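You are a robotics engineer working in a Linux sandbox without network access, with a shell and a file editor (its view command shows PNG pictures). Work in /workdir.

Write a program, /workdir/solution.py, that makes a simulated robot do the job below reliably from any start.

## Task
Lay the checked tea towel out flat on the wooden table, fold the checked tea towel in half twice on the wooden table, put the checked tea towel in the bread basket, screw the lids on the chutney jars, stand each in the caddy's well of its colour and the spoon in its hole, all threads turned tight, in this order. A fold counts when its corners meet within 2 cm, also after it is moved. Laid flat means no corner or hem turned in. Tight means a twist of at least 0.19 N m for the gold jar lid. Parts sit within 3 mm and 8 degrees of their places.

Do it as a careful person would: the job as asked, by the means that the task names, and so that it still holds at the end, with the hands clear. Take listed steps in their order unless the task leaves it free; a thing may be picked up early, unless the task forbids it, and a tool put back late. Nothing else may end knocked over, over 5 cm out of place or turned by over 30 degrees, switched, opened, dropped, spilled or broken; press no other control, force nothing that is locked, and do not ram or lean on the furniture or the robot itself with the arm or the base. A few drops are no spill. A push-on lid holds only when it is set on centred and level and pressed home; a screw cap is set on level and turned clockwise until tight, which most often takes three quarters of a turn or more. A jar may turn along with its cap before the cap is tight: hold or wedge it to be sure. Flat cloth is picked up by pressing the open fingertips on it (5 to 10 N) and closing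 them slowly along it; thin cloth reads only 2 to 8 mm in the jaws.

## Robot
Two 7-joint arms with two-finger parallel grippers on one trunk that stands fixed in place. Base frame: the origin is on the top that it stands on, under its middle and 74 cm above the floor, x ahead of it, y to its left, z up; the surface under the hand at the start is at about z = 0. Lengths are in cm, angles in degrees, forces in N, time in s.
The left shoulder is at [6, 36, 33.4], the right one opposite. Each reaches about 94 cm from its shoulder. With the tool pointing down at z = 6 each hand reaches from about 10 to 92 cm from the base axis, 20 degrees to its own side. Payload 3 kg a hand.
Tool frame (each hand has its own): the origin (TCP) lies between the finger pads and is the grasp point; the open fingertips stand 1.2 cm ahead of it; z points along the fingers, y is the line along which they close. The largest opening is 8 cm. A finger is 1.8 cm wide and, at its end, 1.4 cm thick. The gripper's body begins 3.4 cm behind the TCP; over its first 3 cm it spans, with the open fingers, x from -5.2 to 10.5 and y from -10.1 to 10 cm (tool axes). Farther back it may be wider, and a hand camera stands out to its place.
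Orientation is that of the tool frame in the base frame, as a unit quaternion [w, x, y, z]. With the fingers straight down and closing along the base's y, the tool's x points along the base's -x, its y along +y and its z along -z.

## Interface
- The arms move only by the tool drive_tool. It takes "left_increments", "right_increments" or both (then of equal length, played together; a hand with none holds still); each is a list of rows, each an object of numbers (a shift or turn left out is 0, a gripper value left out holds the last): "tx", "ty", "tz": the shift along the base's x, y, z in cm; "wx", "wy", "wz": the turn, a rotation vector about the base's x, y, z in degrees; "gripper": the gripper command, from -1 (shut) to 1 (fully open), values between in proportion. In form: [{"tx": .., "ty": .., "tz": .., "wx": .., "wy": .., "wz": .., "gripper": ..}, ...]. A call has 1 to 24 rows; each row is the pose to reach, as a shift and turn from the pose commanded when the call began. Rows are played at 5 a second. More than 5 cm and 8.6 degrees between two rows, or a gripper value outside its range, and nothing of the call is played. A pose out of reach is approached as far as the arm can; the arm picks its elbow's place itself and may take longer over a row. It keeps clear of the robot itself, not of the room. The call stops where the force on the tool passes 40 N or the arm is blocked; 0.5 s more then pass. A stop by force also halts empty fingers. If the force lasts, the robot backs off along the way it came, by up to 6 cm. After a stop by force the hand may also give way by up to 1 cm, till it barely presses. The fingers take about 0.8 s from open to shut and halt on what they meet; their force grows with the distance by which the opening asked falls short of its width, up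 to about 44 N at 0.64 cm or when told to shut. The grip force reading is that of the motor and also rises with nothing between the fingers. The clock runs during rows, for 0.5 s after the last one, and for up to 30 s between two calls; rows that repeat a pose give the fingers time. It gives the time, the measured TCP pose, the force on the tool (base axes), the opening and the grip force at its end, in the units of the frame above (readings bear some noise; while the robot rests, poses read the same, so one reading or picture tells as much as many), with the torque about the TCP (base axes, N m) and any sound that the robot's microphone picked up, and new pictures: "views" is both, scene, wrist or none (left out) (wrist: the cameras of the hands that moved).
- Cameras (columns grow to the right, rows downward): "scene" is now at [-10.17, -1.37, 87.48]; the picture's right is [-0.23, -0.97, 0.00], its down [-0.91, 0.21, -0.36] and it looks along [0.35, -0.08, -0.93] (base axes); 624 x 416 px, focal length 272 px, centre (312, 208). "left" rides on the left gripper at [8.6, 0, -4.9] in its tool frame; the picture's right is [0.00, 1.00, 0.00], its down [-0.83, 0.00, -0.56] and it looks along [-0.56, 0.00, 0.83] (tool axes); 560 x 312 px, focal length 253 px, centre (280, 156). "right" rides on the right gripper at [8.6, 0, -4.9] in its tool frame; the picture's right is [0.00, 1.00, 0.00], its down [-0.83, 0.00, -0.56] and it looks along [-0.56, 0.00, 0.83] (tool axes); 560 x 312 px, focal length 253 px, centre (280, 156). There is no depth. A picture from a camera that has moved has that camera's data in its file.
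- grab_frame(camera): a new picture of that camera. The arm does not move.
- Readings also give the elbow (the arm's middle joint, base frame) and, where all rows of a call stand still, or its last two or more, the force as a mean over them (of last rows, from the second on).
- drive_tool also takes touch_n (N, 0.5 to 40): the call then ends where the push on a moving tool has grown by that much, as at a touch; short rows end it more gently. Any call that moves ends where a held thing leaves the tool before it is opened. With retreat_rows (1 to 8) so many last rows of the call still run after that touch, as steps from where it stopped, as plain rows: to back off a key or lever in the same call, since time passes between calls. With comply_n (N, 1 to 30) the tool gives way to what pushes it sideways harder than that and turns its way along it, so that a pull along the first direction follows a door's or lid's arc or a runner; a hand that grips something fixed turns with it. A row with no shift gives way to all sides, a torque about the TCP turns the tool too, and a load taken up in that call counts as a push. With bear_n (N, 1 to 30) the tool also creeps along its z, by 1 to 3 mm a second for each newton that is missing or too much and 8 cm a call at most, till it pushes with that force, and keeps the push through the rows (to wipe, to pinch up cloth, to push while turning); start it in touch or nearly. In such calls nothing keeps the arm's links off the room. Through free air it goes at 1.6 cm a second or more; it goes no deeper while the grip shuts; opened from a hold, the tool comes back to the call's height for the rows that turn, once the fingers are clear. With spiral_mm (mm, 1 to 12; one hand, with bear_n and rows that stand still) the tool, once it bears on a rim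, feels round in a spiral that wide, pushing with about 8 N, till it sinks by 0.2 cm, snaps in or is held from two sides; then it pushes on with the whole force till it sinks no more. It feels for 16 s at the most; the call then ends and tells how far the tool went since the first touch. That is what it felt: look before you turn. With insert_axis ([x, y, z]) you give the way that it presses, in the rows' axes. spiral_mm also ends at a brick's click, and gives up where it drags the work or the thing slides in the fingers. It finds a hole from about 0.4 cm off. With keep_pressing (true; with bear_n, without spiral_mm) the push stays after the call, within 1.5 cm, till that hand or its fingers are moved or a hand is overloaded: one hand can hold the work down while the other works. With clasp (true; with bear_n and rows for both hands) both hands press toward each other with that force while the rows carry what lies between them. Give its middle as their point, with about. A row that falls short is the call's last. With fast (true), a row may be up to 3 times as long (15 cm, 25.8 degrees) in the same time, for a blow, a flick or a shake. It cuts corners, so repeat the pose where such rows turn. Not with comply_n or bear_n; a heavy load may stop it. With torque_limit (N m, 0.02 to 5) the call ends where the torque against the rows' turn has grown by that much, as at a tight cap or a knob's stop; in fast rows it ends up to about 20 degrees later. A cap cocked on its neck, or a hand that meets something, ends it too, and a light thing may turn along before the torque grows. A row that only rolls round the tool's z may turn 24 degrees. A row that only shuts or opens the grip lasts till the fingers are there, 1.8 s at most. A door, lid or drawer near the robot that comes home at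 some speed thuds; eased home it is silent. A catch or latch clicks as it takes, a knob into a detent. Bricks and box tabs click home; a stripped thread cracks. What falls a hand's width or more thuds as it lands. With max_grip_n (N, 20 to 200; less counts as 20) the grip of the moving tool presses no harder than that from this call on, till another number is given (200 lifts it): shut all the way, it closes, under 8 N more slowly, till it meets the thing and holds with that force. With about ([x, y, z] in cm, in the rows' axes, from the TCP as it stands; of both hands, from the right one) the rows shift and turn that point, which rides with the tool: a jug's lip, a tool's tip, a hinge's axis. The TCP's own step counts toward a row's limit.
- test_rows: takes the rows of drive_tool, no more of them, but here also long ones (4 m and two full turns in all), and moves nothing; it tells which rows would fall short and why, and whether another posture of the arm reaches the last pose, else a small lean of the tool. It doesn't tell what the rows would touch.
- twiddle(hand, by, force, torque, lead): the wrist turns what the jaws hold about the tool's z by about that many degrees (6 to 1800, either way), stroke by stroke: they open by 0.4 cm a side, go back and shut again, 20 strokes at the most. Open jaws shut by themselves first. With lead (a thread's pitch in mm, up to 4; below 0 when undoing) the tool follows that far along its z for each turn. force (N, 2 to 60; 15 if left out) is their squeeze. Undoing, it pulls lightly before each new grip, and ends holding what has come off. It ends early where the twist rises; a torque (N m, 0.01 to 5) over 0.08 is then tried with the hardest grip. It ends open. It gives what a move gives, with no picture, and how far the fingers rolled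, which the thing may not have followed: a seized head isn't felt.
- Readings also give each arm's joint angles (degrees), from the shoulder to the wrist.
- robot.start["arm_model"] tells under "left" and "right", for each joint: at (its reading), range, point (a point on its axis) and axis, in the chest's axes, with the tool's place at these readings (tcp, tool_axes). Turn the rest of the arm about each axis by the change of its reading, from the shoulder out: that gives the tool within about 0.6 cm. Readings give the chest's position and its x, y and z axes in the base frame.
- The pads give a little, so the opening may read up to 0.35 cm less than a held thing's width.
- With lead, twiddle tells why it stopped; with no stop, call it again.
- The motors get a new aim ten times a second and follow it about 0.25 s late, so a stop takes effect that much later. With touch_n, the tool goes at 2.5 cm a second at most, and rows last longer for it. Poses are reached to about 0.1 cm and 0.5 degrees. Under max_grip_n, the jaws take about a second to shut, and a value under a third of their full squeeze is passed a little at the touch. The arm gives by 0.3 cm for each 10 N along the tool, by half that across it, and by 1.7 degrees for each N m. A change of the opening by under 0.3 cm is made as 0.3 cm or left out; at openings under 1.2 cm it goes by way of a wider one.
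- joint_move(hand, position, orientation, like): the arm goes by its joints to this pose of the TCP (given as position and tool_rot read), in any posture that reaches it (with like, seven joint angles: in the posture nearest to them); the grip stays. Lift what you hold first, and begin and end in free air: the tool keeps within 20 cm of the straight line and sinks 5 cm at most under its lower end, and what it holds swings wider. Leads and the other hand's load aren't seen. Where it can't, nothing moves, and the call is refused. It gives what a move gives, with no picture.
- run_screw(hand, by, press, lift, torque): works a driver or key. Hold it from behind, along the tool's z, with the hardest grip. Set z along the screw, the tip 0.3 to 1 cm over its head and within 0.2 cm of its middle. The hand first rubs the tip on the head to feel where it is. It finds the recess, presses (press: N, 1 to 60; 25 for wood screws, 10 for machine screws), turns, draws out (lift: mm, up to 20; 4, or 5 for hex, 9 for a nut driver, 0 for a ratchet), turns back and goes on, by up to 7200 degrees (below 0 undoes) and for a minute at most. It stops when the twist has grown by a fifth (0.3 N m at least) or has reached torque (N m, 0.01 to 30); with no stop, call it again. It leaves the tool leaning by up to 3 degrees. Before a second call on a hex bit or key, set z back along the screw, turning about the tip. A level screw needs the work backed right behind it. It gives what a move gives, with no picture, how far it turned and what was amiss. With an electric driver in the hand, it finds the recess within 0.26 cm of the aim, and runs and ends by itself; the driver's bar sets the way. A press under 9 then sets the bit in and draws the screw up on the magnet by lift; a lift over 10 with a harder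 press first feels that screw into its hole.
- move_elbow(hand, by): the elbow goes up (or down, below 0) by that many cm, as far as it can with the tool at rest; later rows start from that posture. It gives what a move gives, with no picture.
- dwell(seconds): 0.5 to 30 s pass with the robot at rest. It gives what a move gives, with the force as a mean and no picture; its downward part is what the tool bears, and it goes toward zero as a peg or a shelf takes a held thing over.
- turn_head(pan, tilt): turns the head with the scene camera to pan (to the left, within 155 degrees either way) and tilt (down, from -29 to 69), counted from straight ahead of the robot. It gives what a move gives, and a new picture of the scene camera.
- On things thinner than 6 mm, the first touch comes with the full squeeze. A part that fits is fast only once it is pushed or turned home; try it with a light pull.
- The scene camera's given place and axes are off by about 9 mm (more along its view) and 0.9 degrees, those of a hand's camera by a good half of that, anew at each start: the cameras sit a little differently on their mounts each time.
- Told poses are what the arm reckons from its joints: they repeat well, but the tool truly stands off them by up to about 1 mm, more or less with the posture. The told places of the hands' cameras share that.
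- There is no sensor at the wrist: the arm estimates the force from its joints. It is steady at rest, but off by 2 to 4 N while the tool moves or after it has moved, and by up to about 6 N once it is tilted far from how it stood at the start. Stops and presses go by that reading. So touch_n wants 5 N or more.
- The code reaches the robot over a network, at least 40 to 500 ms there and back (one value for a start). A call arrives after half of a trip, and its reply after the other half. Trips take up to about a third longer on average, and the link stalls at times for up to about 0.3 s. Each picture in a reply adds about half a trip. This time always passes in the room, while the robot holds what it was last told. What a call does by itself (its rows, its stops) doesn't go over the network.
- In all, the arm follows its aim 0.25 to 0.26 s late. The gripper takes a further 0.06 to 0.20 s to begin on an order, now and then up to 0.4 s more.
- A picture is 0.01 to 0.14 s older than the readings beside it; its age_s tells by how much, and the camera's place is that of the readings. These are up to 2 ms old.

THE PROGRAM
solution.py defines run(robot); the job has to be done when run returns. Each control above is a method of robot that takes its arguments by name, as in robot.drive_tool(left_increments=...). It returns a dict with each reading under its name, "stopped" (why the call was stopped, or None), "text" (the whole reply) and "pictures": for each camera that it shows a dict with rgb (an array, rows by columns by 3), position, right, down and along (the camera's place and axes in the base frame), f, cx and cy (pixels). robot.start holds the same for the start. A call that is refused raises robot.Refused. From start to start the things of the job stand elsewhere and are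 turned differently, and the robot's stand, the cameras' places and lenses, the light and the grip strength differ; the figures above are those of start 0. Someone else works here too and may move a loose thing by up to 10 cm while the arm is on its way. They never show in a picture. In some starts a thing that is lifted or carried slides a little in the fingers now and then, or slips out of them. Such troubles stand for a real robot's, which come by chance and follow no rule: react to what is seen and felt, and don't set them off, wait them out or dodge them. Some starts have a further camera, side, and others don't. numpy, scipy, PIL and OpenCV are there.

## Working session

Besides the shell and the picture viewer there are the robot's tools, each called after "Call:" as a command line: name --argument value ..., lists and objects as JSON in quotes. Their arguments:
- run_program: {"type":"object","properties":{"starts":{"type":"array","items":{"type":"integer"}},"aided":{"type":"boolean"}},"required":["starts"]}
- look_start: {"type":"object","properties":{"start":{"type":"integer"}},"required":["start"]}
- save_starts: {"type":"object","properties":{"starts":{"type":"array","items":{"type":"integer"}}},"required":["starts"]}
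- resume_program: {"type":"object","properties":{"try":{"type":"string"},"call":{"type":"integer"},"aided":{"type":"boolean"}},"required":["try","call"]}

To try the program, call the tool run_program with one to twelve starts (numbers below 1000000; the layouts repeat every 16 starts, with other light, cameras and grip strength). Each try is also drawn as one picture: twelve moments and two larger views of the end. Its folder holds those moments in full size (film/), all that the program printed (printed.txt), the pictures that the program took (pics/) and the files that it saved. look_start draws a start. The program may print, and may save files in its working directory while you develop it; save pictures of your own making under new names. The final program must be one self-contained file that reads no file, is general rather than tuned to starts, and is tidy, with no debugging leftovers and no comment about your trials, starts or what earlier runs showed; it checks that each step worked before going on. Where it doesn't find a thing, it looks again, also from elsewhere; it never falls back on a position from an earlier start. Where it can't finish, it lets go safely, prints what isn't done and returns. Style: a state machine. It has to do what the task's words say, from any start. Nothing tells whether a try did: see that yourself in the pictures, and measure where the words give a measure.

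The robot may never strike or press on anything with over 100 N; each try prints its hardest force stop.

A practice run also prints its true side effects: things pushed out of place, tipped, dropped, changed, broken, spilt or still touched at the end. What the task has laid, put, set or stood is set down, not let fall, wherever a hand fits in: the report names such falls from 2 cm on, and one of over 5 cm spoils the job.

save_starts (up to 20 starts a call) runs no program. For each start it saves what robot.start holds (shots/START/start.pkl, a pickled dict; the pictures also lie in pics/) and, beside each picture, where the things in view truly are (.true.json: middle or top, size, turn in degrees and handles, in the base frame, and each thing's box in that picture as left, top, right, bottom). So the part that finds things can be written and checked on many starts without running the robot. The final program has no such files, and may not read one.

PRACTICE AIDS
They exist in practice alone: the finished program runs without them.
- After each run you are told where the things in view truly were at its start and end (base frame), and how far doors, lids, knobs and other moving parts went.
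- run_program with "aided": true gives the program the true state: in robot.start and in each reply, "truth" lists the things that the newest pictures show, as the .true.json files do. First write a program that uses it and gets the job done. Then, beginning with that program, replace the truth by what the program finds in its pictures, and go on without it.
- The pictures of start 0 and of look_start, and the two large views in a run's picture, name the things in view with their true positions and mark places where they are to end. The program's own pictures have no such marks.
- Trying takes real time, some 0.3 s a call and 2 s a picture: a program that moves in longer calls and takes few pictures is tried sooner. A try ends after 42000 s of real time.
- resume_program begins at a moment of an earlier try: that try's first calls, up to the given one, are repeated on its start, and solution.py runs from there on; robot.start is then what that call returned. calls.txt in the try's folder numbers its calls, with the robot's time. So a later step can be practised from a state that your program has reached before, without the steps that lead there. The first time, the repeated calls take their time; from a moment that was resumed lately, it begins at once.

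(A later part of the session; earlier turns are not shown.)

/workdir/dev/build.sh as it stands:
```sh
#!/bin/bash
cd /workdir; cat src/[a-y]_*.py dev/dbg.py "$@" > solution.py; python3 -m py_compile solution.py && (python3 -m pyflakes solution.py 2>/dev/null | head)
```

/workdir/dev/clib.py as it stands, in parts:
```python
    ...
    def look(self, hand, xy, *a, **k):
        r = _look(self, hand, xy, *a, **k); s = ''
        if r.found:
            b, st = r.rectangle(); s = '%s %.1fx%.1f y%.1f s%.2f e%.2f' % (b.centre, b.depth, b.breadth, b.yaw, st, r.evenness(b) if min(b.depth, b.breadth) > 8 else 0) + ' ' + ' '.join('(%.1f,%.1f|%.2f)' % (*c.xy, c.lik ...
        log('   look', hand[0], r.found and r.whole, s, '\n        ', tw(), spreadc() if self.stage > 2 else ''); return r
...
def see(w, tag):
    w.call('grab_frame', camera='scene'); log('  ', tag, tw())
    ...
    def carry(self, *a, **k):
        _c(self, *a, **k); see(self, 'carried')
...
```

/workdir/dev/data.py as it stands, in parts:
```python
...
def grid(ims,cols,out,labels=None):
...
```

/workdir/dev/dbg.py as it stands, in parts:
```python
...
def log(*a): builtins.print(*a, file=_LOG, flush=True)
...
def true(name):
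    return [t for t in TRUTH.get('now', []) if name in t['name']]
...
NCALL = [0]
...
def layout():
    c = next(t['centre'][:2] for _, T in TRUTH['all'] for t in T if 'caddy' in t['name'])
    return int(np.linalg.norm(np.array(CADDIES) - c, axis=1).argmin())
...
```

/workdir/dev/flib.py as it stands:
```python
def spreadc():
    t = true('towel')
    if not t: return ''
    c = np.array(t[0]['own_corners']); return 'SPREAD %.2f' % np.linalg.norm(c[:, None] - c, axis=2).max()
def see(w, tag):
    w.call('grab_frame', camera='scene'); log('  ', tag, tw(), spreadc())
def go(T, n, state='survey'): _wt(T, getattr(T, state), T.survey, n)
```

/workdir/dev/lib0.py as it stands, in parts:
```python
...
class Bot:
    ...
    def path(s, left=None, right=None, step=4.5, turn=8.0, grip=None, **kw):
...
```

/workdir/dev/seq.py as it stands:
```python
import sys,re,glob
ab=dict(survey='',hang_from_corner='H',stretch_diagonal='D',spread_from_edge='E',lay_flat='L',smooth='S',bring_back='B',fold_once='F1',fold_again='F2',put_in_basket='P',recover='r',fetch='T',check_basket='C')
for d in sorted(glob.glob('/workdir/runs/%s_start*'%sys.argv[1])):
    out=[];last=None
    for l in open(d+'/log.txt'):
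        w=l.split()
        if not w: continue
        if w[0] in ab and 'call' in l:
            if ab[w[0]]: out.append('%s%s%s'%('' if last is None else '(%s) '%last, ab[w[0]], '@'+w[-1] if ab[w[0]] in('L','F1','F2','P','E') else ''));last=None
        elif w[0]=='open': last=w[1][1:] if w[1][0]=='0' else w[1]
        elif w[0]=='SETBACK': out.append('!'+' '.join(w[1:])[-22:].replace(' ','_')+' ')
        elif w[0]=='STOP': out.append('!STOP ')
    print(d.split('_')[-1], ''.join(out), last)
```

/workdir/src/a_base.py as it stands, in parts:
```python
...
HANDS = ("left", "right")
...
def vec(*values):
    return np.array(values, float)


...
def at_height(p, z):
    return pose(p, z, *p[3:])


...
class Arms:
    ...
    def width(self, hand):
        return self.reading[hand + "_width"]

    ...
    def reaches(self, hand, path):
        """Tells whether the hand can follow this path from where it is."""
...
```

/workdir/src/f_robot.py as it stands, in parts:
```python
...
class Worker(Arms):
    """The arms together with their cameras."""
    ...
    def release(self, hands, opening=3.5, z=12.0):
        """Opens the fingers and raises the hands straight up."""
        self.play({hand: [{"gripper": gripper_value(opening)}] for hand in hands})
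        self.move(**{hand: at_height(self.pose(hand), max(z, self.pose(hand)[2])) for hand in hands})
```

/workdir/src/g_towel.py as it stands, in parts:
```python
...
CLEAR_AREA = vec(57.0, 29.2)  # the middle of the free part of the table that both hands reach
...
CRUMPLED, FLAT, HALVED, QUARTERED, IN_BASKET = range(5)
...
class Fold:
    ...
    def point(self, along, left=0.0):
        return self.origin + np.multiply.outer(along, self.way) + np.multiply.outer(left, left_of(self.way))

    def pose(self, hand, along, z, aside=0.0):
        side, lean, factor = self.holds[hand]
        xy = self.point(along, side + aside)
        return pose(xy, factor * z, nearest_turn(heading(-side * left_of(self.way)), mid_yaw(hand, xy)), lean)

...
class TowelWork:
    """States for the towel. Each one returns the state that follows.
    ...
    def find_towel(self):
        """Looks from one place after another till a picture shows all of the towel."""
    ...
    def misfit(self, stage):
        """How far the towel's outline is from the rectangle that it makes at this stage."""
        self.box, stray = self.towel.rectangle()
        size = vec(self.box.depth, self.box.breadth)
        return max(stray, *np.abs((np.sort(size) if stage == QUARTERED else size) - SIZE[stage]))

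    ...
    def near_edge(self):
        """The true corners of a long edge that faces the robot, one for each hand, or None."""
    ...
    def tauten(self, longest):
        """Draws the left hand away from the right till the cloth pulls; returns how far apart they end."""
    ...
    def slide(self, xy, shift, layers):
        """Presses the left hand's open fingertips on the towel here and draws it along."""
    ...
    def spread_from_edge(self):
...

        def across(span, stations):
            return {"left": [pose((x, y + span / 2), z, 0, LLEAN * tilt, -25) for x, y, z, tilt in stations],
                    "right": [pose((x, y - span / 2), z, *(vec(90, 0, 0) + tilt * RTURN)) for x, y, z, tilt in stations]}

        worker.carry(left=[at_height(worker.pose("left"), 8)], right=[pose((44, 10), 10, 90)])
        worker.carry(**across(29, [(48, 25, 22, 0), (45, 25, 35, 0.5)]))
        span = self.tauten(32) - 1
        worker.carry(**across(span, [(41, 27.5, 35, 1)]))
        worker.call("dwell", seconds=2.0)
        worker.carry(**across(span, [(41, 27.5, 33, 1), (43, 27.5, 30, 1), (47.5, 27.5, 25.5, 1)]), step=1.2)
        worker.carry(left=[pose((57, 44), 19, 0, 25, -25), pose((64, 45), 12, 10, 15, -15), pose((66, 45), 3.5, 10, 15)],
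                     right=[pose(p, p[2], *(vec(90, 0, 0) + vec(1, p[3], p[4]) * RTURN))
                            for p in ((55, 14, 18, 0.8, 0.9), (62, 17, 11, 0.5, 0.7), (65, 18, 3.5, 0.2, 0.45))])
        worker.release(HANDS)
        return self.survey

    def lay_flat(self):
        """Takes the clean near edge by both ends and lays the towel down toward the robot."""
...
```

```bash
cd /workdir; python3 dev/seq.py 136; grep -m1 VAR runs/136*/log.txt | cut -c10-; python3 dev/first.py 136 0 after
```

```text
start16 (.31) HD(.47) E@91(.84) HD(.39) E@146(.52) HD!STOP (.31) E@194 .48
start17 (.31) HD(.43) E@91(.72) HD(.39) E@149(.56) HD(.41) E@189 .50
start18 (.31) HD(.42) E@91(.78) HD(.33) E@150(.59) HD(.45) E@193(.71) H!r_could_not_be_pinched r None
start19 (.31) HD(.45) E@91(.82) HD(.41) E@146(.56) HD!_the_hand_at_the_towel (.36) r(.36) HD(.32) E@215 .44
start20 (.31) HD(.43) E@99(.69) HD(.26) E@155(.28) HD(.37) E@197(.53) HD(.35) E@240 .52
start21 (.31) HD(.52) E@91(.73) L@122(.95) S(.98) HD(.31) E@187(.54) HD(.43) E@228 .50
start22 (.31) HD(.44) E@99(.80) HD(.39) E@157(.52) HD(.47) E@197 .51
start23 (.31) HD(.43) E@91(.78) HD(.38) E@149(.71) L@179(.97) B(.99) B(.98) F1@220 None
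start24 (.31) HD(.45) E@91(.78) HD(.40) E@150(.55) HD(.47) E@190 .49
start16/log.txt:VAR 0 [ 30. -35. -45.]
start17/log.txt:VAR 30 [ 30. -35. -45.]
start18/log.txt:VAR 30 [  0. -15. -55.]
start19/log.txt:VAR 0 [ 30. -35. -45.]
start20/log.txt:VAR 30 [ 30. -35. -45.]
start21/log.txt:VAR 30 [  0. -15. -55.]
start22/log.txt:VAR 0 [ 30. -35. -45.]
start23/log.txt:VAR 30 [ 30. -35. -45.]
start24/log.txt:VAR 30 [  0. -15. -55.]
['136_start16:142', '136_start17:147', '136_start18:147', '136_start19:141', '136_start20:151', '136_start21:145', '136_start22:152', '136_start23:148', '136_start24:148']
```

View /tmp/m.png

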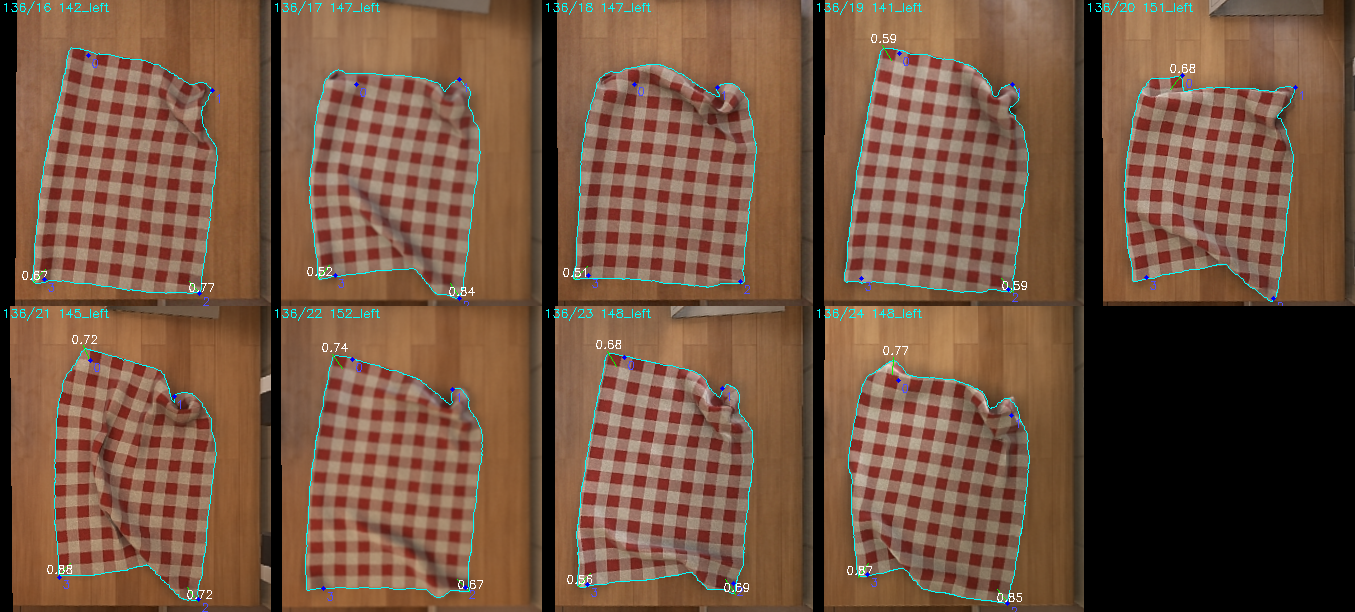

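```bash
cd /workdir; for s in runs/136*; do grep -m1 "   hang" $s/log.txt | cut -c20-;  awk '/^spread_from/{n++} n==1&&/taut/{print} n==1&&/^survey/{f=1} f&&/ open /{print; exit}' $s/log.txt | cut -c1-120 | tr -d '\n'; echo; done; python3 - <<'EOF'
import glob,cv2,sys
sys.path.insert(0,'/workdir/dev')
from data import grid
ims=[]
for s in (16,17,18,19,20,21):
    f=[x for x in sorted(glob.glob('/workdir/runs/136_start%d/pics/*scene.png'%s))][1]
    ims.append(cv2.resize(cv2.imread(f)[40:300,40:300,::-1],None,fx=1.7,fy=1.7))
grid(ims,3,'/tmp/m.png')
EOF
```

```text
op 35.2 [[45.9,9.5,7.9],[44.5,10.3,32.4],[42.0,42.4,33.8],[39.6,47.4,7.5]] SPREAD 44.95
   taut 32.0 [-0.8 -1.   0.1]         open 0.84 top 3.4 [[48.9,9.4,0.1],[70.0,15.3,0.1],[67.8,49.8,0.1],[41.5,47.4,0.1]] 
op 35.7 [[45.9,10.2,7.9],[43.4,8.5,35.1],[42.3,42.9,34.5],[42.7,45.7,6.1]] SPREAD 47.17
   taut 32.1 [ 1.5  1.3 -1.6]         open 0.72 top 4.5 [[48.5,14.3,0.1],[66.0,13.5,0.1],[65.9,50.6,0.1],[44.8,46.8,0.1]] 
op 35.8 [[46.7,10.7,8.0],[39.7,9.6,35.4],[42.3,42.7,34.3],[40.0,45.4,5.9]] SPREAD 46.39
   taut 32.0 [-0.5 -0.9  1.3]         open 0.78 top 3.7 [[49.6,14.2,0.1],[63.8,14.8,0.1],[67.7,47.8,0.1],[41.9,46.8,0.1]] 
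op 35.8 [[43.5,8.9,7.8],[44.7,9.6,35.2],[42.2,42.5,33.8],[39.6,47.4,7.5]] SPREAD 47.14
   taut 32.0 [ 0.  -1.9  0.3]         open 0.82 top 4.4 [[48.7,9.0,0.1],[67.8,14.3,0.1],[67.2,49.2,0.1],[42.1,47.3,0.1]] 
op 35.8 [[48.5,12.1,8.3],[41.7,9.4,35.8],[42.6,42.8,34.5],[42.3,46.0,6.1]] SPREAD 47.14
   taut 32.0 [-0.3  1.2 -0.6]         open 0.69 top 3.8 [[50.6,12.8,0.1],[69.9,14.8,0.1],[66.1,50.7,0.2],[44.6,47.1,0.1]] 
op 36.2 [[45.2,7.5,7.9],[41.2,8.9,35.7],[41.5,43.5,36.2],[41.5,45.7,6.4]] SPREAD 47.04
   taut 32.0 [-0.4  0.5 -0.2]         open 0.73 top 4.4 [[49.3,9.1,0.1],[63.5,15.3,0.1],[67.7,49.8,0.3],[44.0,46.0,0.1]] 
op 36.1 [[44.7,8.8,7.7],[40.8,9.1,35.5],[41.7,42.5,33.8],[39.1,47.0,7.5]] SPREAD 47.15
   taut 31.9 [-0.7 -0.3  0.6]         open 0.80 top 3.9 [[47.7,9.0,0.2],[64.8,14.1,0.1],[67.0,47.7,0.1],[42.8,47.9,0.1]] 
op 36.0 [[44.5,7.8,7.7],[40.3,9.3,36.0],[42.5,42.8,34.3],[39.9,46.2,6.1]] SPREAD 47.50
   taut 32.0 [ 0.5 -0.9  1.6]         open 0.78 top 3.4 [[48.0,8.7,0.1],[64.6,13.9,2.0],[66.4,47.1,0.1],[41.7,47.3,0.1]] 
op 35.1 [[47.6,12.7,8.4],[45.0,12.5,34.0],[42.4,42.7,34.3],[40.9,44.8,5.6]] SPREAD 43.20
   taut 32.0 [ 1.  -0.9 -1.5]         open 0.78 top 4.5 [[48.5,12.6,0.1],[67.6,18.6,0.1],[67.0,50.5,0.1],[43.2,45.6,0.1]] 
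```

View /tmp/m.png

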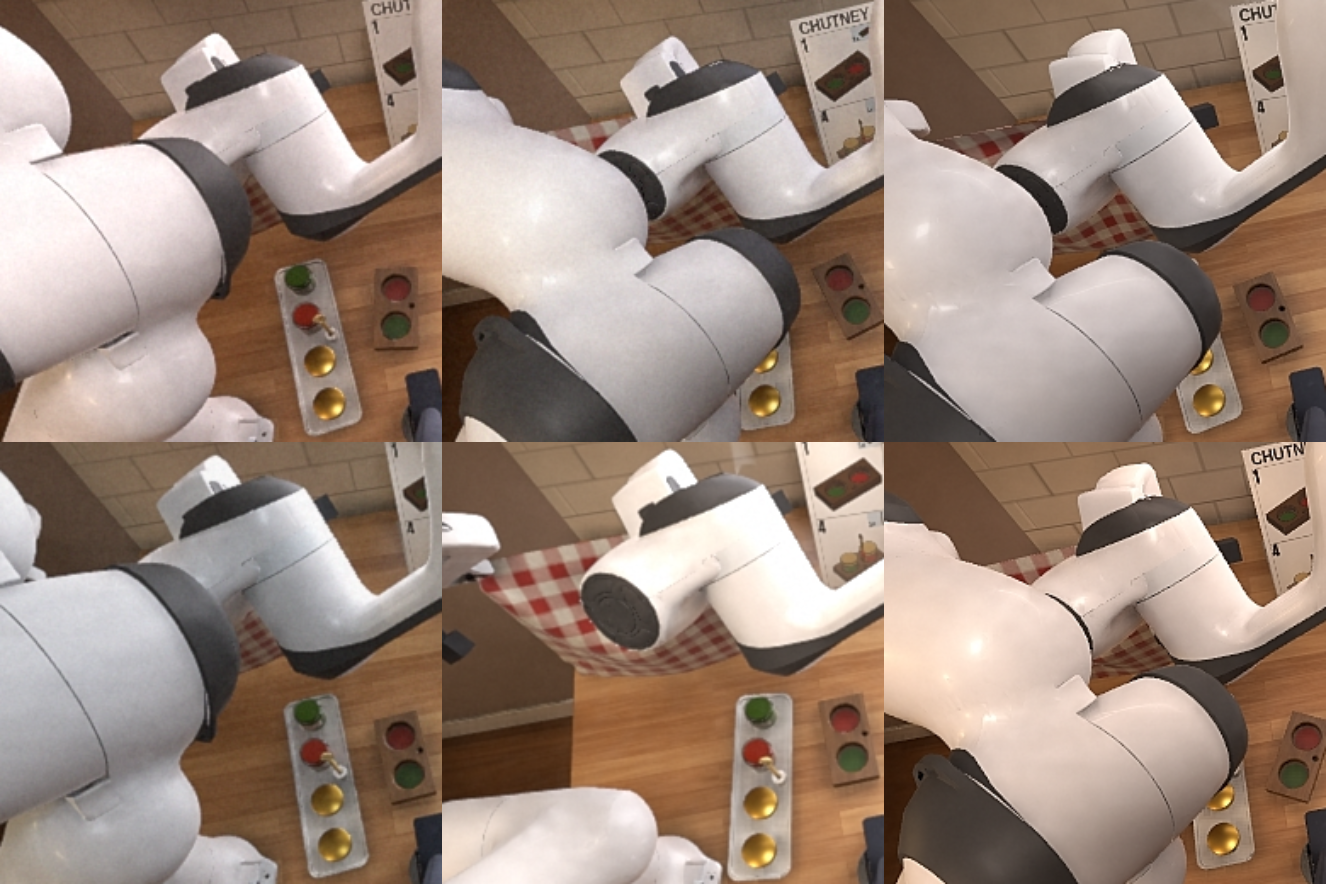

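```bash
cd /workdir
python3 - <<'EOF'
s=open('src/g_towel.py').read()
a=s.index("        def across(span, stations):"); b=s.index("        worker.release(HANDS)\n        return self.survey\n\n    def lay_flat")
s=s[:a]+'''        def across(span, stations):
            return {"left": [pose((x, y + span / 2), z, 0, 0, -25) for x, y, z, _ in stations],
                    "right": [pose((x, y - span / 2), z, *(vec(90, 0, 0) + tilt * RTURN)) for x, y, z, tilt in stations]}

        worker.carry(left=[at_height(worker.pose("left"), 8)], right=[pose((44, 10), 10, 90)])
        worker.carry(**across(29, [(48, 25, 22, 0), (44, 25, 35, 0.5)]))
        worker.carry(**across(self.tauten(32) - 1, [(39, 27.5, 35, 1), (39, 27.5, 34, 1)]))
        worker.call("dwell", seconds=2.0)
        worker.carry(left=[pose((48, 43), 26, 0, 0, -25), pose((56, 44), 19, 0, 12, -25), pose((64, 45), 12, 5, 15, -15), pose((66, 45), 3.5, 10, 15)],
                     right=[pose(p, p[2], *(vec(90, 0, 0) + p[3] * RTURN + (1 - p[3]) * vec(30, -7, -20)))
                            for p in ((48, 12, 26, 1), (55, 14, 18, 0.7), (62, 17, 11, 0.35), (65, 18, 3.5, 0))], step=4.5)
'''+s[b:]
open('src/g_towel.py','w').write(s)
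EOF
cat > dev/e3.py <<'EOF'
_sp = TowelWork.spread_from_edge
def spread_from_edge(T):
    global RTURN
    RTURN = (vec(30, -35, -45), vec(10, -40, -20), vec(-20, -40, 0))[layout() % 3]; log('VAR', RTURN); _c = Worker.call
    def call(w, name, **k):
        r = _c(w, name, **k)
        if name == 'dwell': see(w, 'hang')
        return r
    Worker.call = call
    try: _sp(T)
    finally: Worker.call = _c
    log('survey 0 call', NCALL[0]); T.find_towel(); log('EDGE', T.near_edge() is not None); raise SystemExit
TowelWork.spread_from_edge = spread_from_edge
LIMIT = (12, 25, False)
EOF
dev/build.sh dev/clib.py dev/flib.py src/z_main.py dev/full.py dev/e3.py
```

```text
(no output)
```

Call:
run_program --starts '[16,17,18,19,20,21]' --aided true

```text
start 16: the program ran to its end; ended at 168 s after 117 calls; force stops 0; side effects: none; picture: runs/137_start16/film.png
truly, at the start (base frame, cm): checked tea towel middle [22.6, -24.2, 1.8], its own corners [[19.6, -16.6, 0.1], [14.1, -22.2, 2.0], [29.0, -35.4, 0.3], [36.9, -20.6, 0.1]], 31% lying open; wooden table top [36.9, -26.2, 0.0], turned -90.0 degrees; bread basket top [20.7, -56.4, 0.5], turned -77.0 degrees; wooden caddy middle [22.1, 2.3, 1.2], turned -101.0 degrees; cilantro chutney jar middle [30.8, 18.6, 3.0], turned -85.0 degrees; tomato chutney jar middle [23.0, 18.0, 3.0], turned -85.0 degrees; chutney spoon middle [19.4, 14.4, 6.3], turned -85.0 degrees; gold jar lid middle [15.2, 17.3, 1.1], turned -85.0 degrees; gold jar lid middle [7.4, 16.6, 1.1], turned -85.0 degrees; leaflet middle [64.6, -24.0, 13.3], turned -90.0 degrees; bread basket middle [20.7, -56.4, 2.0], turned -77.0 degrees
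truly, at the end (base frame, cm): checked tea towel middle [55.5, 29.7, 0.6], its own corners [[46.5, 8.8, 0.1], [70.0, 16.1, 0.5], [67.5, 48.9, 0.1], [42.1, 47.6, 0.1]], 76% lying open; wooden table top [36.9, -26.2, 0.0], turned -90.0 degrees; bread basket top [20.7, -56.4, 0.5], turned -77.0 degrees; wooden caddy middle [22.1, 2.3, 1.2], turned -101.0 degrees; cilantro chutney jar middle [30.8, 18.6, 3.0], turned -85.0 degrees; tomato chutney jar middle [23.0, 18.0, 3.0], turned -85.0 degrees; chutney spoon middle [19.4, 14.4, 6.3], turned -85.0 degrees; gold jar lid middle [15.2, 17.3, 1.1], turned -85.0 degrees; gold jar lid middle [7.4, 16.6, 1.1], turned -85.0 degrees; bread basket middle [20.7, -56.4, 2.0], turned -77.0 degrees; leaflet middle [64.6, -24.0, 13.3], turned -90.0 degrees

start 17: the program ran to its end; ended at 185 s after 117 calls; force stops 0; side effects: none; picture: runs/137_start17/film.png
truly, at the start (base frame, cm): checked tea towel middle [22.6, -24.2, 1.8], its own corners [[19.6, -16.6, 0.1], [14.1, -22.2, 2.0], [29.0, -35.4, 0.3], [36.9, -20.6, 0.1]], 31% lying open; wooden table top [36.9, -26.2, 0.0], turned -90.0 degrees; wooden caddy middle [23.9, 1.7, 1.2], turned -74.0 degrees; cilantro chutney jar middle [30.9, 18.0, 3.0], turned -93.0 degrees; tomato chutney jar middle [23.2, 18.5, 3.0], turned -93.0 degrees; chutney spoon middle [19.1, 15.5, 6.3], turned -93.0 degrees; gold jar lid middle [15.4, 18.9, 1.1], turned -93.0 degrees; gold jar lid middle [7.6, 19.4, 1.1], turned -93.0 degrees; leaflet middle [63.5, -19.4, 13.3], turned -84.0 degrees
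truly, at the end (base frame, cm): checked tea towel middle [55.8, 29.8, 0.6], its own corners [[45.6, 8.1, 0.1], [69.2, 17.8, 0.2], [67.6, 49.6, 0.1], [41.5, 47.3, 0.1]], 75% lying open; wooden table top [36.9, -26.2, 0.0], turned -90.0 degrees; wooden caddy middle [23.9, 1.7, 1.2], turned -74.0 degrees; cilantro chutney jar middle [30.9, 18.0, 3.0], turned -93.0 degrees; tomato chutney jar middle [23.2, 18.5, 3.0], turned -93.0 degrees; chutney spoon middle [19.1, 15.5, 6.3], turned -93.0 degrees; gold jar lid middle [15.4, 18.9, 1.1], turned -93.0 degrees; gold jar lid middle [7.6, 19.4, 1.1], turned -93.0 degrees; bread basket middle [16.4, -58.5, 2.0], turned -92.0 degrees

start 18: the program ran to its end; ended at 193 s after 120 calls; force stops 0; side effects: none; picture: runs/137_start18/film.png
truly, at the start (base frame, cm): checked tea towel middle [22.6, -24.2, 1.8], its own corners [[19.6, -16.6, 0.1], [14.1, -22.2, 2.0], [29.0, -35.4, 0.3], [36.9, -20.6, 0.1]], 31% lying open; wooden table top [36.9, -26.2, 0.0], turned -90.0 degrees; wooden caddy middle [20.5, 4.9, 1.2], turned -80.0 degrees; cilantro chutney jar middle [31.1, 20.7, 3.0], turned -82.0 degrees; tomato chutney jar middle [23.4, 19.6, 3.0], turned -82.0 degrees; chutney spoon middle [19.9, 15.9, 6.3], turned -82.0 degrees; gold jar lid middle [15.6, 18.5, 1.1], turned -82.0 degrees; gold jar lid middle [7.9, 17.4, 1.1], turned -82.0 degrees; leaflet middle [62.4, -21.5, 13.3], turned -91.0 degrees; bread basket middle [21.6, -57.0, 2.0], turned -86.0 degrees
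truly, at the end (base frame, cm): checked tea towel middle [55.8, 29.7, 0.7], its own corners [[45.9, 8.0, 0.1], [68.2, 17.0, 0.1], [66.7, 50.2, 0.1], [41.6, 47.2, 0.1]], 70% lying open; wooden table top [36.9, -26.2, 0.0], turned -90.0 degrees; wooden caddy middle [20.5, 4.9, 1.2], turned -80.0 degrees; cilantro chutney jar middle [31.1, 20.7, 3.0], turned -82.0 degrees; tomato chutney jar middle [23.4, 19.6, 3.0], turned -82.0 degrees; chutney spoon middle [19.9, 15.9, 6.3], turned -82.0 degrees; gold jar lid middle [15.6, 18.5, 1.1], turned -82.0 degrees; gold jar lid middle [7.9, 17.4, 1.1], turned -82.0 degrees; bread basket middle [21.6, -57.0, 2.0], turned -86.0 degrees; leaflet middle [62.4, -21.5, 13.3], turned -91.0 degrees

start 19: the program ran to its end; ended at 192 s after 117 calls; force stops 0; side effects: none; picture: runs/137_start19/film.png
truly, at the start (base frame, cm): checked tea towel middle [22.6, -24.2, 1.8], its own corners [[19.6, -16.6, 0.1], [14.1, -22.2, 2.0], [29.0, -35.4, 0.3], [36.9, -20.6, 0.1]], 31% lying open; wooden table top [36.9, -26.2, 0.0], turned -90.0 degrees; wooden caddy middle [20.5, 2.7, 1.2], turned -87.0 degrees; cilantro chutney jar middle [31.0, 18.0, 3.0], turned -86.0 degrees; tomato chutney jar middle [23.2, 17.5, 3.0], turned -86.0 degrees; chutney spoon middle [19.5, 14.1, 6.3], turned -86.0 degrees; gold jar lid middle [15.4, 17.0, 1.1], turned -86.0 degrees; gold jar lid middle [7.7, 16.5, 1.1], turned -86.0 degrees; leaflet middle [65.6, -25.3, 13.3], turned -88.0 degrees; bread basket middle [21.6, -57.3, 2.0], turned -91.0 degrees
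truly, at the end (base frame, cm): checked tea towel middle [56.7, 29.5, 0.9], its own corners [[54.4, 13.2, 0.1], [66.4, 16.3, 3.4], [67.3, 49.3, 0.1], [42.3, 46.1, 0.1]], 63% lying open; wooden table top [36.9, -26.2, 0.0], turned -90.0 degrees; wooden caddy middle [20.5, 2.7, 1.2], turned -87.0 degrees; cilantro chutney jar middle [31.0, 18.0, 3.0], turned -86.0 degrees; tomato chutney jar middle [23.2, 17.5, 3.0], turned -86.0 degrees; chutney spoon middle [19.5, 14.1, 6.3], turned -86.0 degrees; gold jar lid middle [15.4, 17.0, 1.1], turned -86.0 degrees; gold jar lid middle [7.7, 16.5, 1.1], turned -86.0 degrees; bread basket middle [21.6, -57.3, 2.0], turned -91.0 degrees; leaflet middle [65.6, -25.3, 13.3], turned -88.0 degrees

start 20: the program ran to its end; ended at 194 s after 125 calls; force stops 0; side effects: none; picture: runs/137_start20/film.png
truly, at the start (base frame, cm): checked tea towel middle [22.6, -24.2, 1.8], its own corners [[19.6, -16.6, 0.1], [14.1, -22.2, 2.0], [29.0, -35.4, 0.3], [36.9, -20.6, 0.1]], 31% lying open; wooden table top [36.9, -26.2, 0.0], turned -90.0 degrees; wooden caddy middle [23.6, 2.9, 1.2], turned -89.0 degrees; cilantro chutney jar middle [30.8, 17.1, 3.0], turned -97.0 degrees; tomato chutney jar middle [23.0, 18.1, 3.0], turned -97.0 degrees; chutney spoon middle [18.8, 15.4, 6.3], turned -97.0 degrees; gold jar lid middle [15.3, 19.1, 1.1], turned -97.0 degrees; gold jar lid middle [7.6, 20.1, 1.1], turned -97.0 degrees; leaflet middle [64.7, -18.5, 13.3], turned -90.0 degrees; bread basket middle [20.5, -56.4, 2.0], turned -84.0 degrees
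truly, at the end (base frame, cm): checked tea towel middle [56.0, 30.3, 0.6], its own corners [[47.3, 8.8, 0.1], [66.1, 14.3, 0.1], [68.9, 49.1, 0.1], [42.1, 46.9, 0.1]], 76% lying open; wooden table top [36.9, -26.2, 0.0], turned -90.0 degrees; wooden caddy middle [23.6, 2.9, 1.2], turned -89.0 degrees; cilantro chutney jar middle [30.8, 17.1, 3.0], turned -97.0 degrees; tomato chutney jar middle [23.0, 18.1, 3.0], turned -97.0 degrees; chutney spoon middle [18.8, 15.4, 6.3], turned -97.0 degrees; gold jar lid middle [15.3, 19.1, 1.1], turned -97.0 degrees; gold jar lid middle [7.6, 20.1, 1.1], turned -97.0 degrees; bread basket middle [20.5, -56.4, 2.0], turned -84.0 degrees

start 21: the program ran to its end; ended at 170 s after 117 calls; force stops 0; side effects: none; picture: runs/137_start21/film.png
truly, at the start (base frame, cm): checked tea towel middle [22.6, -24.2, 1.8], its own corners [[19.6, -16.6, 0.1], [14.1, -22.2, 2.0], [29.0, -35.4, 0.3], [36.9, -20.6, 0.1]], 31% lying open; wooden table top [36.9, -26.2, 0.0], turned -90.0 degrees; wooden caddy middle [19.7, 2.0, 1.2], turned -118.0 degrees; cilantro chutney jar middle [31.1, 17.5, 3.0], turned -90.0 degrees; tomato chutney jar middle [23.3, 17.5, 3.0], turned -90.0 degrees; chutney spoon middle [19.4, 14.3, 6.3], turned -90.0 degrees; gold jar lid middle [15.5, 17.5, 1.1], turned -90.0 degrees; gold jar lid middle [7.7, 17.5, 1.1], turned -90.0 degrees; leaflet middle [63.0, -19.5, 13.3], turned -85.0 degrees; bread basket middle [17.9, -57.8, 2.0], turned -83.0 degrees; narrow dish middle [19.4, 17.5, 1.3], turned -90.0 degrees
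truly, at the end (base frame, cm): checked tea towel middle [56.1, 29.6, 0.6], its own corners [[46.4, 7.5, 0.5], [66.7, 15.7, 0.3], [66.2, 49.6, 0.1], [40.5, 46.6, 0.1]], 71% lying open; wooden table top [36.9, -26.2, 0.0], turned -90.0 degrees; wooden caddy middle [19.7, 2.0, 1.2], turned -118.0 degrees; cilantro chutney jar middle [31.1, 17.5, 3.0], turned -90.0 degrees; tomato chutney jar middle [23.3, 17.5, 3.0], turned -90.0 degrees; chutney spoon middle [19.4, 14.3, 6.3], turned -90.0 degrees; gold jar lid middle [15.5, 17.5, 1.1], turned -90.0 degrees; gold jar lid middle [7.7, 17.5, 1.1], turned -90.0 degrees; bread basket middle [17.9, -57.8, 2.0], turned -83.0 degrees
```

```bash
cd /workdir; for s in runs/137*; do grep -h "VAR\|   hang\|EDGE\|SETB" $s/log.txt | cut -c1-100 | tr '\n' ' '; echo; done; python3 dev/first.py 137 0 after
```

```text
VAR [ 30. -35. -45.]    hang open 0.16 top 35.2 [[41.5,8.6,6.1],[38.4,10.5,35.2],[39.9,42.5,32.8],[37.4,47.7,6.6]] SPREAD EDGE True 
VAR [ 10. -40. -20.]    hang open 0.17 top 36.2 [[40.9,8.4,6.1],[38.1,10.3,36.2],[39.9,42.4,32.8],[37.1,47.3,6.6]] SPREAD EDGE True 
VAR [-20. -40.   0.]    hang open 0.16 top 34.6 [[38.7,8.4,6.3],[39.2,9.5,30.2],[39.8,42.4,32.8],[36.7,47.2,6.4]] SPREAD  EDGE True 
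VAR [ 30. -35. -45.]    hang open 0.20 top 35.2 [[45.2,16.4,8.9],[37.8,11.2,34.8],[40.1,42.4,32.8],[38.5,45.4,6.2]] SPREA EDGE False 
VAR [ 10. -40. -20.]    hang open 0.16 top 35.9 [[41.6,8.5,6.1],[38.0,10.2,35.9],[40.0,42.4,32.8],[38.4,47.2,6.6]] SPREAD EDGE False 
VAR [-20. -40.   0.]    hang open 0.18 top 34.1 [[38.9,8.0,6.5],[38.1,8.0,31.8],[39.7,42.4,32.8],[38.3,46.9,5.8]] SPREAD  EDGE True 
['137_start16:138', '137_start17:142', '137_start18:145', '137_start19:139', '137_start20:150', '137_start21:139']
```

View /tmp/m.png

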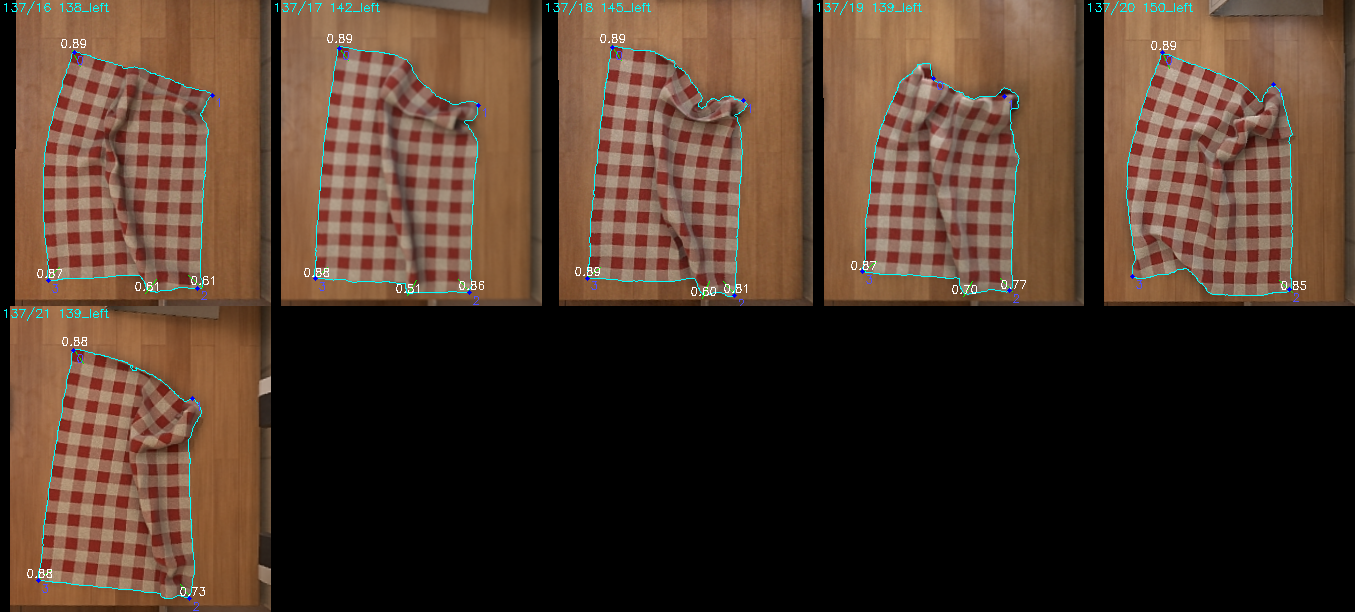

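```bash
cd /workdir
python3 - <<'EOF'
s=open('src/g_towel.py').read()
a=s.index("        def across(span, stations):"); b=s.index("        worker.release(HANDS)\n        return self.survey\n\n    def lay_flat")
s=s[:a]+'''        def across(span, stations):
            return {"left": [pose((x, y + span / 2), z, 0, 0.3 * lean, -25) for x, y, z, lean in stations],
                    "right": [pose((x, y - span / 2), z, 90 + lean / 2, lean) for x, y, z, lean in stations]}

        worker.carry(left=[at_height(worker.pose("left"), 8)], right=[pose((44, 10), 10, 90)])
        worker.carry(**across(29, [(48, 25, 22, 0), (44, 25, 35, -20)]))
        worker.carry(**across(self.tauten(32) - 1, [(39, 27.5, 35, -40), (39, 27.5, 34, -40)]))
        worker.call("dwell", seconds=2.0)  # from rest, a brisk start leaves the hem behind, so that it is not turned under
        worker.carry(left=[pose((48.5, 43), 26, 0, -12, -25), pose((57, 44), 18, 0, 5, -25), pose((64, 45), 9.5, 5, 15, -15),
                           pose((68, 45), 3.5, 10, 15)],
                     right=[pose((48.5, 12), 26, 70, -40), pose((55, 14), 17, 85, -30, -6), pose((61.5, 17), 9, 100, -18, -13),
                            pose((65, 18), 3.5, 115, -7, -20)], step=4.5)
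'''+s[b:]
open('src/g_towel.py','w').write(s)
EOF
cat dev/spy.py dev/r5.py dev/f9.py dev/m2.py dev/build.sh; cat src/e_basket.py; sed -n 1,75p src/b_view.py
```

```text
import sys,cv2,glob,numpy as np
ims=[]
for d in sys.argv[2:]:
    n=int(sys.argv[1]); fs=sorted(glob.glob('/workdir/runs/%s*/pics/*_left.png'%d),key=lambda f:int(f.split('/')[-1].split('_')[0]))[-n:]
    for f in fs:
        im=cv2.imread(f)[20:150,200:400]; im=cv2.resize(im,None,fx=2,fy=2,interpolation=cv2.INTER_CUBIC); cv2.putText(im,d+' '+f.split('/')[-1],(3,12),0,0.4,(255,255,0),1); ims.append(im)
while len(ims)%3: ims.append(np.zeros_like(ims[0]))
cv2.imwrite('/tmp/m.png',np.vstack([np.hstack(ims[i:i+3]) for i in range(0,len(ims),3)]))
def run(robot):
    hooks(); globals()['instrument'] = lambda *a: None
    w, J, T, spec = restore(robot)
    try: exec(' '.join(spec) or '_wt(T, T.survey, T.survey, 8)')
    except Setback as e: log("SETBACK", e)
    log('end call', NCALL[0])
def x2(T, **k):
    FOLD_PLANS[HALVED] = FOLD_PLANS[HALVED]._replace(**k)
    w = T.worker; l, r = w.pose('left')[:2], w.pose('right')[:2]; way = -left_of(unit(r - l))
    T.box = Rectangle(l + 6.4 * left_of(way) + (LENGTH / 2 - FLAP + 2.75) * way, heading(way) - 90, 16, 40); T.stage = HALVED
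    T.take_edge = lambda fold: w.scoop({h: fold.pose(h, FLAP, 0) for h in HANDS}, -fold.way, 5.5, 2)
    T.fold_over(way); T.find_towel()
import sys,cv2,numpy as np,glob
sys.path.insert(0,'/workdir/dev'); from data import grid
cols,scale=int(sys.argv[1]),float(sys.argv[2]); ims=[];lab=[]
for a in sys.argv[3:]:
    d,sel=a.split(':'); fs=sorted(glob.glob('/workdir/runs/%s*/pics/*.png'%d),key=lambda f:int(f.split('/')[-1].split('_')[0]))
    fs=[f for f in fs if not f.split('/')[-1].startswith('000') and 'scene' not in f]
    for s in sel.split(','):
        f=fs[int(s[1:])] if s[0]=='#' else [f for f in fs if int(f.split('/')[-1].split('_')[0])==int(s)][0]
        ims.append(cv2.resize(cv2.imread(f),None,fx=scale,fy=scale,interpolation=cv2.INTER_AREA)[...,::-1]); lab.append(d+' '+f.split('/')[-1][:-4])
grid(ims,cols,'/tmp/m.png',lab)
#!/bin/bash
cd /workdir; cat src/[a-y]_*.py dev/dbg.py "$@" > solution.py; python3 -m py_compile solution.py && (python3 -m pyflakes solution.py 2>/dev/null | head)


# ---------------------------------------------------------------- finding the basket

BASKET_LENGTH, BASKET_WIDTH, BASKET_RIM, BASKET_FLOOR = 28.0, 23.0, 3.8, 0.5


def find_basket(view, near, reach):
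    """The basket's rim as a rectangle, or None. Wicker is more golden than the table and all else on it."""
    grid = Grid(near - reach - 19, near + reach + 19, 0.25)
    red, yellow = view.tint(view.sample(grid.xy, BASKET_RIM))
    known = np.nan_to_num(yellow, nan=-1.0) > -0.2
    gold = np.where(known, np.clip((yellow - red) / 0.12, 0, 1) - 0.5, 0).astype(np.float32)

    def band(yaw, offset):
        """Points along the rim's straight parts, so far outside its edge."""
        along, across = (np.linspace(2.5 - size / 2, size / 2 - 2.5, 24) for size in (BASKET_LENGTH, BASKET_WIDTH))
        box = Rectangle(np.zeros(2), yaw, BASKET_LENGTH, BASKET_WIDTH)
        return np.array([box.point(along, side * (BASKET_WIDTH / 2 + offset)) for side in (-1, 1)]
                        + [box.point(side * (BASKET_LENGTH / 2 + offset), across) for side in (-1, 1)])

    def best_place(yaw):
        kernel = np.zeros((161, 161), np.float32)
        for offset in (-0.7, -0.3, 0.3, 0.7):
            columns, rows = np.rint(band(yaw, offset) / grid.cell).astype(int).reshape(-1, 2).T + 80
            np.add.at(kernel, (rows, columns), -np.sign(offset))
        score = cv2.filter2D(gold, -1, kernel, borderType=cv2.BORDER_CONSTANT)
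        best = np.unravel_index(score.argmax(), score.shape)
        return score[best], yaw, tuple(grid.xy[best])

    rough = max(map(best_place, range(-90, 90, 4)))[1]
    _, yaw, centre = max(map(best_place, range(rough - 3, rough + 4)))
    sides = (grid.at(gold, centre + band(yaw, -0.5)) - grid.at(gold, centre + band(yaw, 0.7))).mean(axis=1)
    if min(sides[:2].max(), sides[2:].max()) < 0.45 or norm(centre - near) > reach:
        return None
    return Rectangle(vec(*centre), yaw, BASKET_LENGTH, BASKET_WIDTH)


# ---------------------------------------------------------------- pictures

CAMERA_MOUNT = vec(8.6, 0.0, -4.9)


def view_pose(xy, height, yaw, lean=-30.0):
    """The hand's pose that puts its camera at this height straight over xy."""
    p = pose(xy, height, yaw, lean)
    p[:3] -= rotation(p).apply(CAMERA_MOUNT)
    return p


class Lens:
    """What has been learnt about one camera: how it sits on its mount, and how it sees the table's colour."""

    def __init__(self):
        self.mount = np.zeros(6)
        self.wood = None


class View:
    """One picture with the place and axes of its camera."""

    def __init__(self, picture, lens):
        self.lens = lens
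        self.rgb = np.asarray(picture["rgb"], np.float32)
        self.f, self.centre = picture["f"], vec(picture["cx"], picture["cy"]) - 0.5
        self.told_position = np.array(picture["position"], float)
        self.told_axes = Rotation.from_matrix(np.array([picture["right"], picture["down"], picture["along"]]).T)
        if lens.wood is None:
            lens.wood = np.median(log_chroma(self.rgb).reshape(-1, 2), axis=0)

    @property
    def position(self):
        return self.told_position + self.told_axes.apply(self.lens.mount[:3])

    @property
    def axes(self):
        return (self.told_axes * Rotation.from_rotvec(self.lens.mount[3:], degrees=True)).as_matrix()

    def project(self, points):
        local = (points - self.position) @ self.axes
        return self.centre + self.f * local[..., :2] / np.maximum(local[..., 2:], 1e-3)

    def ground(self, pixels, z):
        """Where the rays of these pixels meet the level z."""
        slopes = (np.asarray(pixels, float) - self.centre) / self.f
        rays = np.concatenate([slopes, np.ones_like(slopes[..., :1])], axis=-1) @ self.axes.T
        return self.position[:2] + rays[..., :2] * (z - self.position[2]) / rays[..., 2:]

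    def sample(self, xy, z):
        """The colours at a grid of places; NaN outside the picture."""
        pixels = self.project(with_height(xy, z)).astype(np.float32)
        return cv2.remap(self.rgb, np.clip(pixels, -9, 9999), None, cv2.INTER_LINEAR, borderValue=(np.nan,) * 3)

    def tint(self, rgb):
        """Redness and yellowness of colours, counted from the table's."""
        chroma = log_chroma(rgb) - self.lens.wood
        return chroma[..., 0], chroma[..., 1]


def with_height(xy, z):
    xy = np.asarray(xy, float)
    return np.concatenate([xy, np.broadcast_to(np.asarray(z, float), xy.shape[:-1])[..., None]], axis=-1)


def log_chroma(rgb):
    logs = np.log(rgb + 6.0)
    return logs[..., :2] - logs[..., 1:]


class Grid:
    """A map of part of the table; rows run along y and columns along x."""
```

```bash
cd /workdir; cat > dev/g1.py <<'EOF'
TABLE_EDGE = 50.4
def offs(w, tag, cam='scene'):
    w.call('grab_frame', camera=cam); t = true('towel')
    if not t: log('  ', tag, 'unseen'); return
    c = np.array(t[0]['own_corners']); log('  ', tag, 'c2', c[2], *['%d:(%.1f,%.1f,%.1f)' % (i, *(c[i] - c[2])) for i in (3, 0, 1)], spreadc(), 'mid', t[0]['centre'], 'w %.2f %.2f' % (w.width('left'), w.width('right')), 'call', NCALL[0])
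def s1(T):
    w = T.worker; T.find_towel(); T.misfit(QUARTERED); box = T.box; offs(w, 'start')
    end = box.point(0, box.breadth / 2)
    T.slide(end - 5.0 * box.left, vec(0, TABLE_EDGE + 3.0 - end[1]), 4); offs(w, 'slid', 'left')
    T.look('left', CLEAR_AREA, 47)
    for yaw in (0, -180):
        for roll in (45, 60, 75):
            for x in (48, 54, 58):
                s = -1 if yaw == 0 else 1
                log(yaw, roll, x, w.reaches('left', [pose((x, 50), 20, yaw), pose((x, 58), 12, yaw, 0, s * roll), pose((x, 58), 3, yaw, 0, s * roll), pose((x, 51.5), .5, yaw, 0, s * roll)]))
EOF
dev/build.sh dev/clib.py dev/flib.py dev/g1.py src/z_main.py dev/full.py dev/r5.py; echo "135_start29 3 1 245 s1(T)" > dev/resume.txt; echo 0 > dev/variant.txt
```

```text
(no output)
```

Call:
resume_program --try "135_start29" --call 245 --aided true

```text
start 29: the program ran to its end; ended at 416 s after 31 calls; force stops 0; side effects: none; picture: runs/138_start29/film.png
truly, at the start (base frame, cm): checked tea towel middle [22.6, -24.2, 1.8], its own corners [[19.6, -16.6, 0.1], [14.1, -22.2, 2.0], [29.0, -35.4, 0.3], [36.9, -20.6, 0.1]], 31% lying open; wooden table top [36.9, -26.2, 0.0], turned -90.0 degrees; bread basket top [20.9, -58.8, 0.5], turned -92.0 degrees; wooden caddy middle [21.2, 2.3, 1.2], turned -99.0 degrees; cilantro chutney jar middle [30.9, 23.8, 3.0], turned -78.0 degrees; tomato chutney jar middle [23.3, 22.2, 3.0], turned -78.0 degrees; chutney spoon middle [20.2, 18.2, 6.3], turned -78.0 degrees; gold jar lid middle [15.7, 20.6, 1.1], turned -78.0 degrees; gold jar lid middle [8.0, 18.9, 1.1], turned -78.0 degrees; leaflet middle [62.4, -24.8, 13.3], turned -96.0 degrees; bread basket middle [20.9, -58.8, 2.0], turned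 -92.0 degrees
truly, at the end (base frame, cm): checked tea towel middle [52.4, 43.4, 0.4], its own corners [[59.2, 53.5, -0.1], [58.5, 52.8, 1.4], [59.0, 52.2, -1.2], [59.7, 52.8, 0.0]], 26% lying open; wooden table top [36.9, -26.2, 0.0], turned -90.0 degrees; bread basket top [20.9, -58.8, 0.5], turned -92.0 degrees; wooden caddy middle [21.2, 2.3, 1.2], turned -99.0 degrees; cilantro chutney jar middle [30.9, 23.8, 3.0], turned -78.0 degrees; tomato chutney jar middle [23.3, 22.2, 3.0], turned -78.0 degrees; chutney spoon middle [20.2, 18.2, 6.3], turned -78.0 degrees; gold jar lid middle [15.7, 20.6, 1.1], turned -78.0 degrees; gold jar lid middle [8.0, 18.9, 1.1], turned -78.0 degrees; bread basket middle [20.9, -58.8, 2.0], turned -92.0 degrees; leaflet middle [62.4, -24.8, 13.3], turned -96.0 degrees
```

```bash
cd /workdir; tail -n +6 runs/138*/log.txt | cut -c1-230; python3 dev/m2.py 3 0.85 138:#-3,#-2,#-1
```

```text
   look l True [51.97 25.36] 16.1x20.5 y3.1 s0.55 e0.66 (61.0,16.0|0.87) (44.3,14.7|0.87) (43.6,35.1|0.83) 
         open 0.26 top 2.3 [[59.2,35.8,0.5],[58.2,34.9,1.9],[59.0,35.1,0.1],[59.7,35.2,0.5]] SPREAD 2.07
   start c2 [59.  35.1  0.1] 3:(0.7,0.1,0.4) 0:(0.2,0.7,0.4) 1:(-0.8,-0.2,1.8) SPREAD 2.07 mid [52.4, 25.7, 0.4] w 0.00 2.71 call 249
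   slid c2 [59.  52.2 -1.2] 3:(0.7,0.6,1.2) 0:(0.2,1.3,1.1) 1:(-0.5,0.6,2.6) SPREAD 2.71 mid [52.4, 43.4, 0.4] w 7.98 2.71 call 255
   look l True [52.01 43.4 ] 16.1x20.1 y2.9 s0.68 e0.90 (43.8,53.4|0.89) (44.3,33.0|0.88) (61.0,34.1|0.85) (59.4,53.8|0.74) 
         open 0.26 top 2.3 [[59.2,53.5,-0.1],[58.5,52.8,1.4],[59.0,52.2,-1.2],[59.7,52.8,0.0]] SPREAD 2.71
0 45 48 True
0 45 54 True
0 45 58 True
0 60 48 True
0 60 54 True
0 60 58 True
0 75 48 True
0 75 54 True
0 75 58 True
-180 45 48 True
-180 45 54 True
-180 45 58 True
-180 60 48 True
-180 60 54 True
-180 60 58 True
-180 75 48 True
-180 75 54 True
-180 75 58 True
end call 276
```

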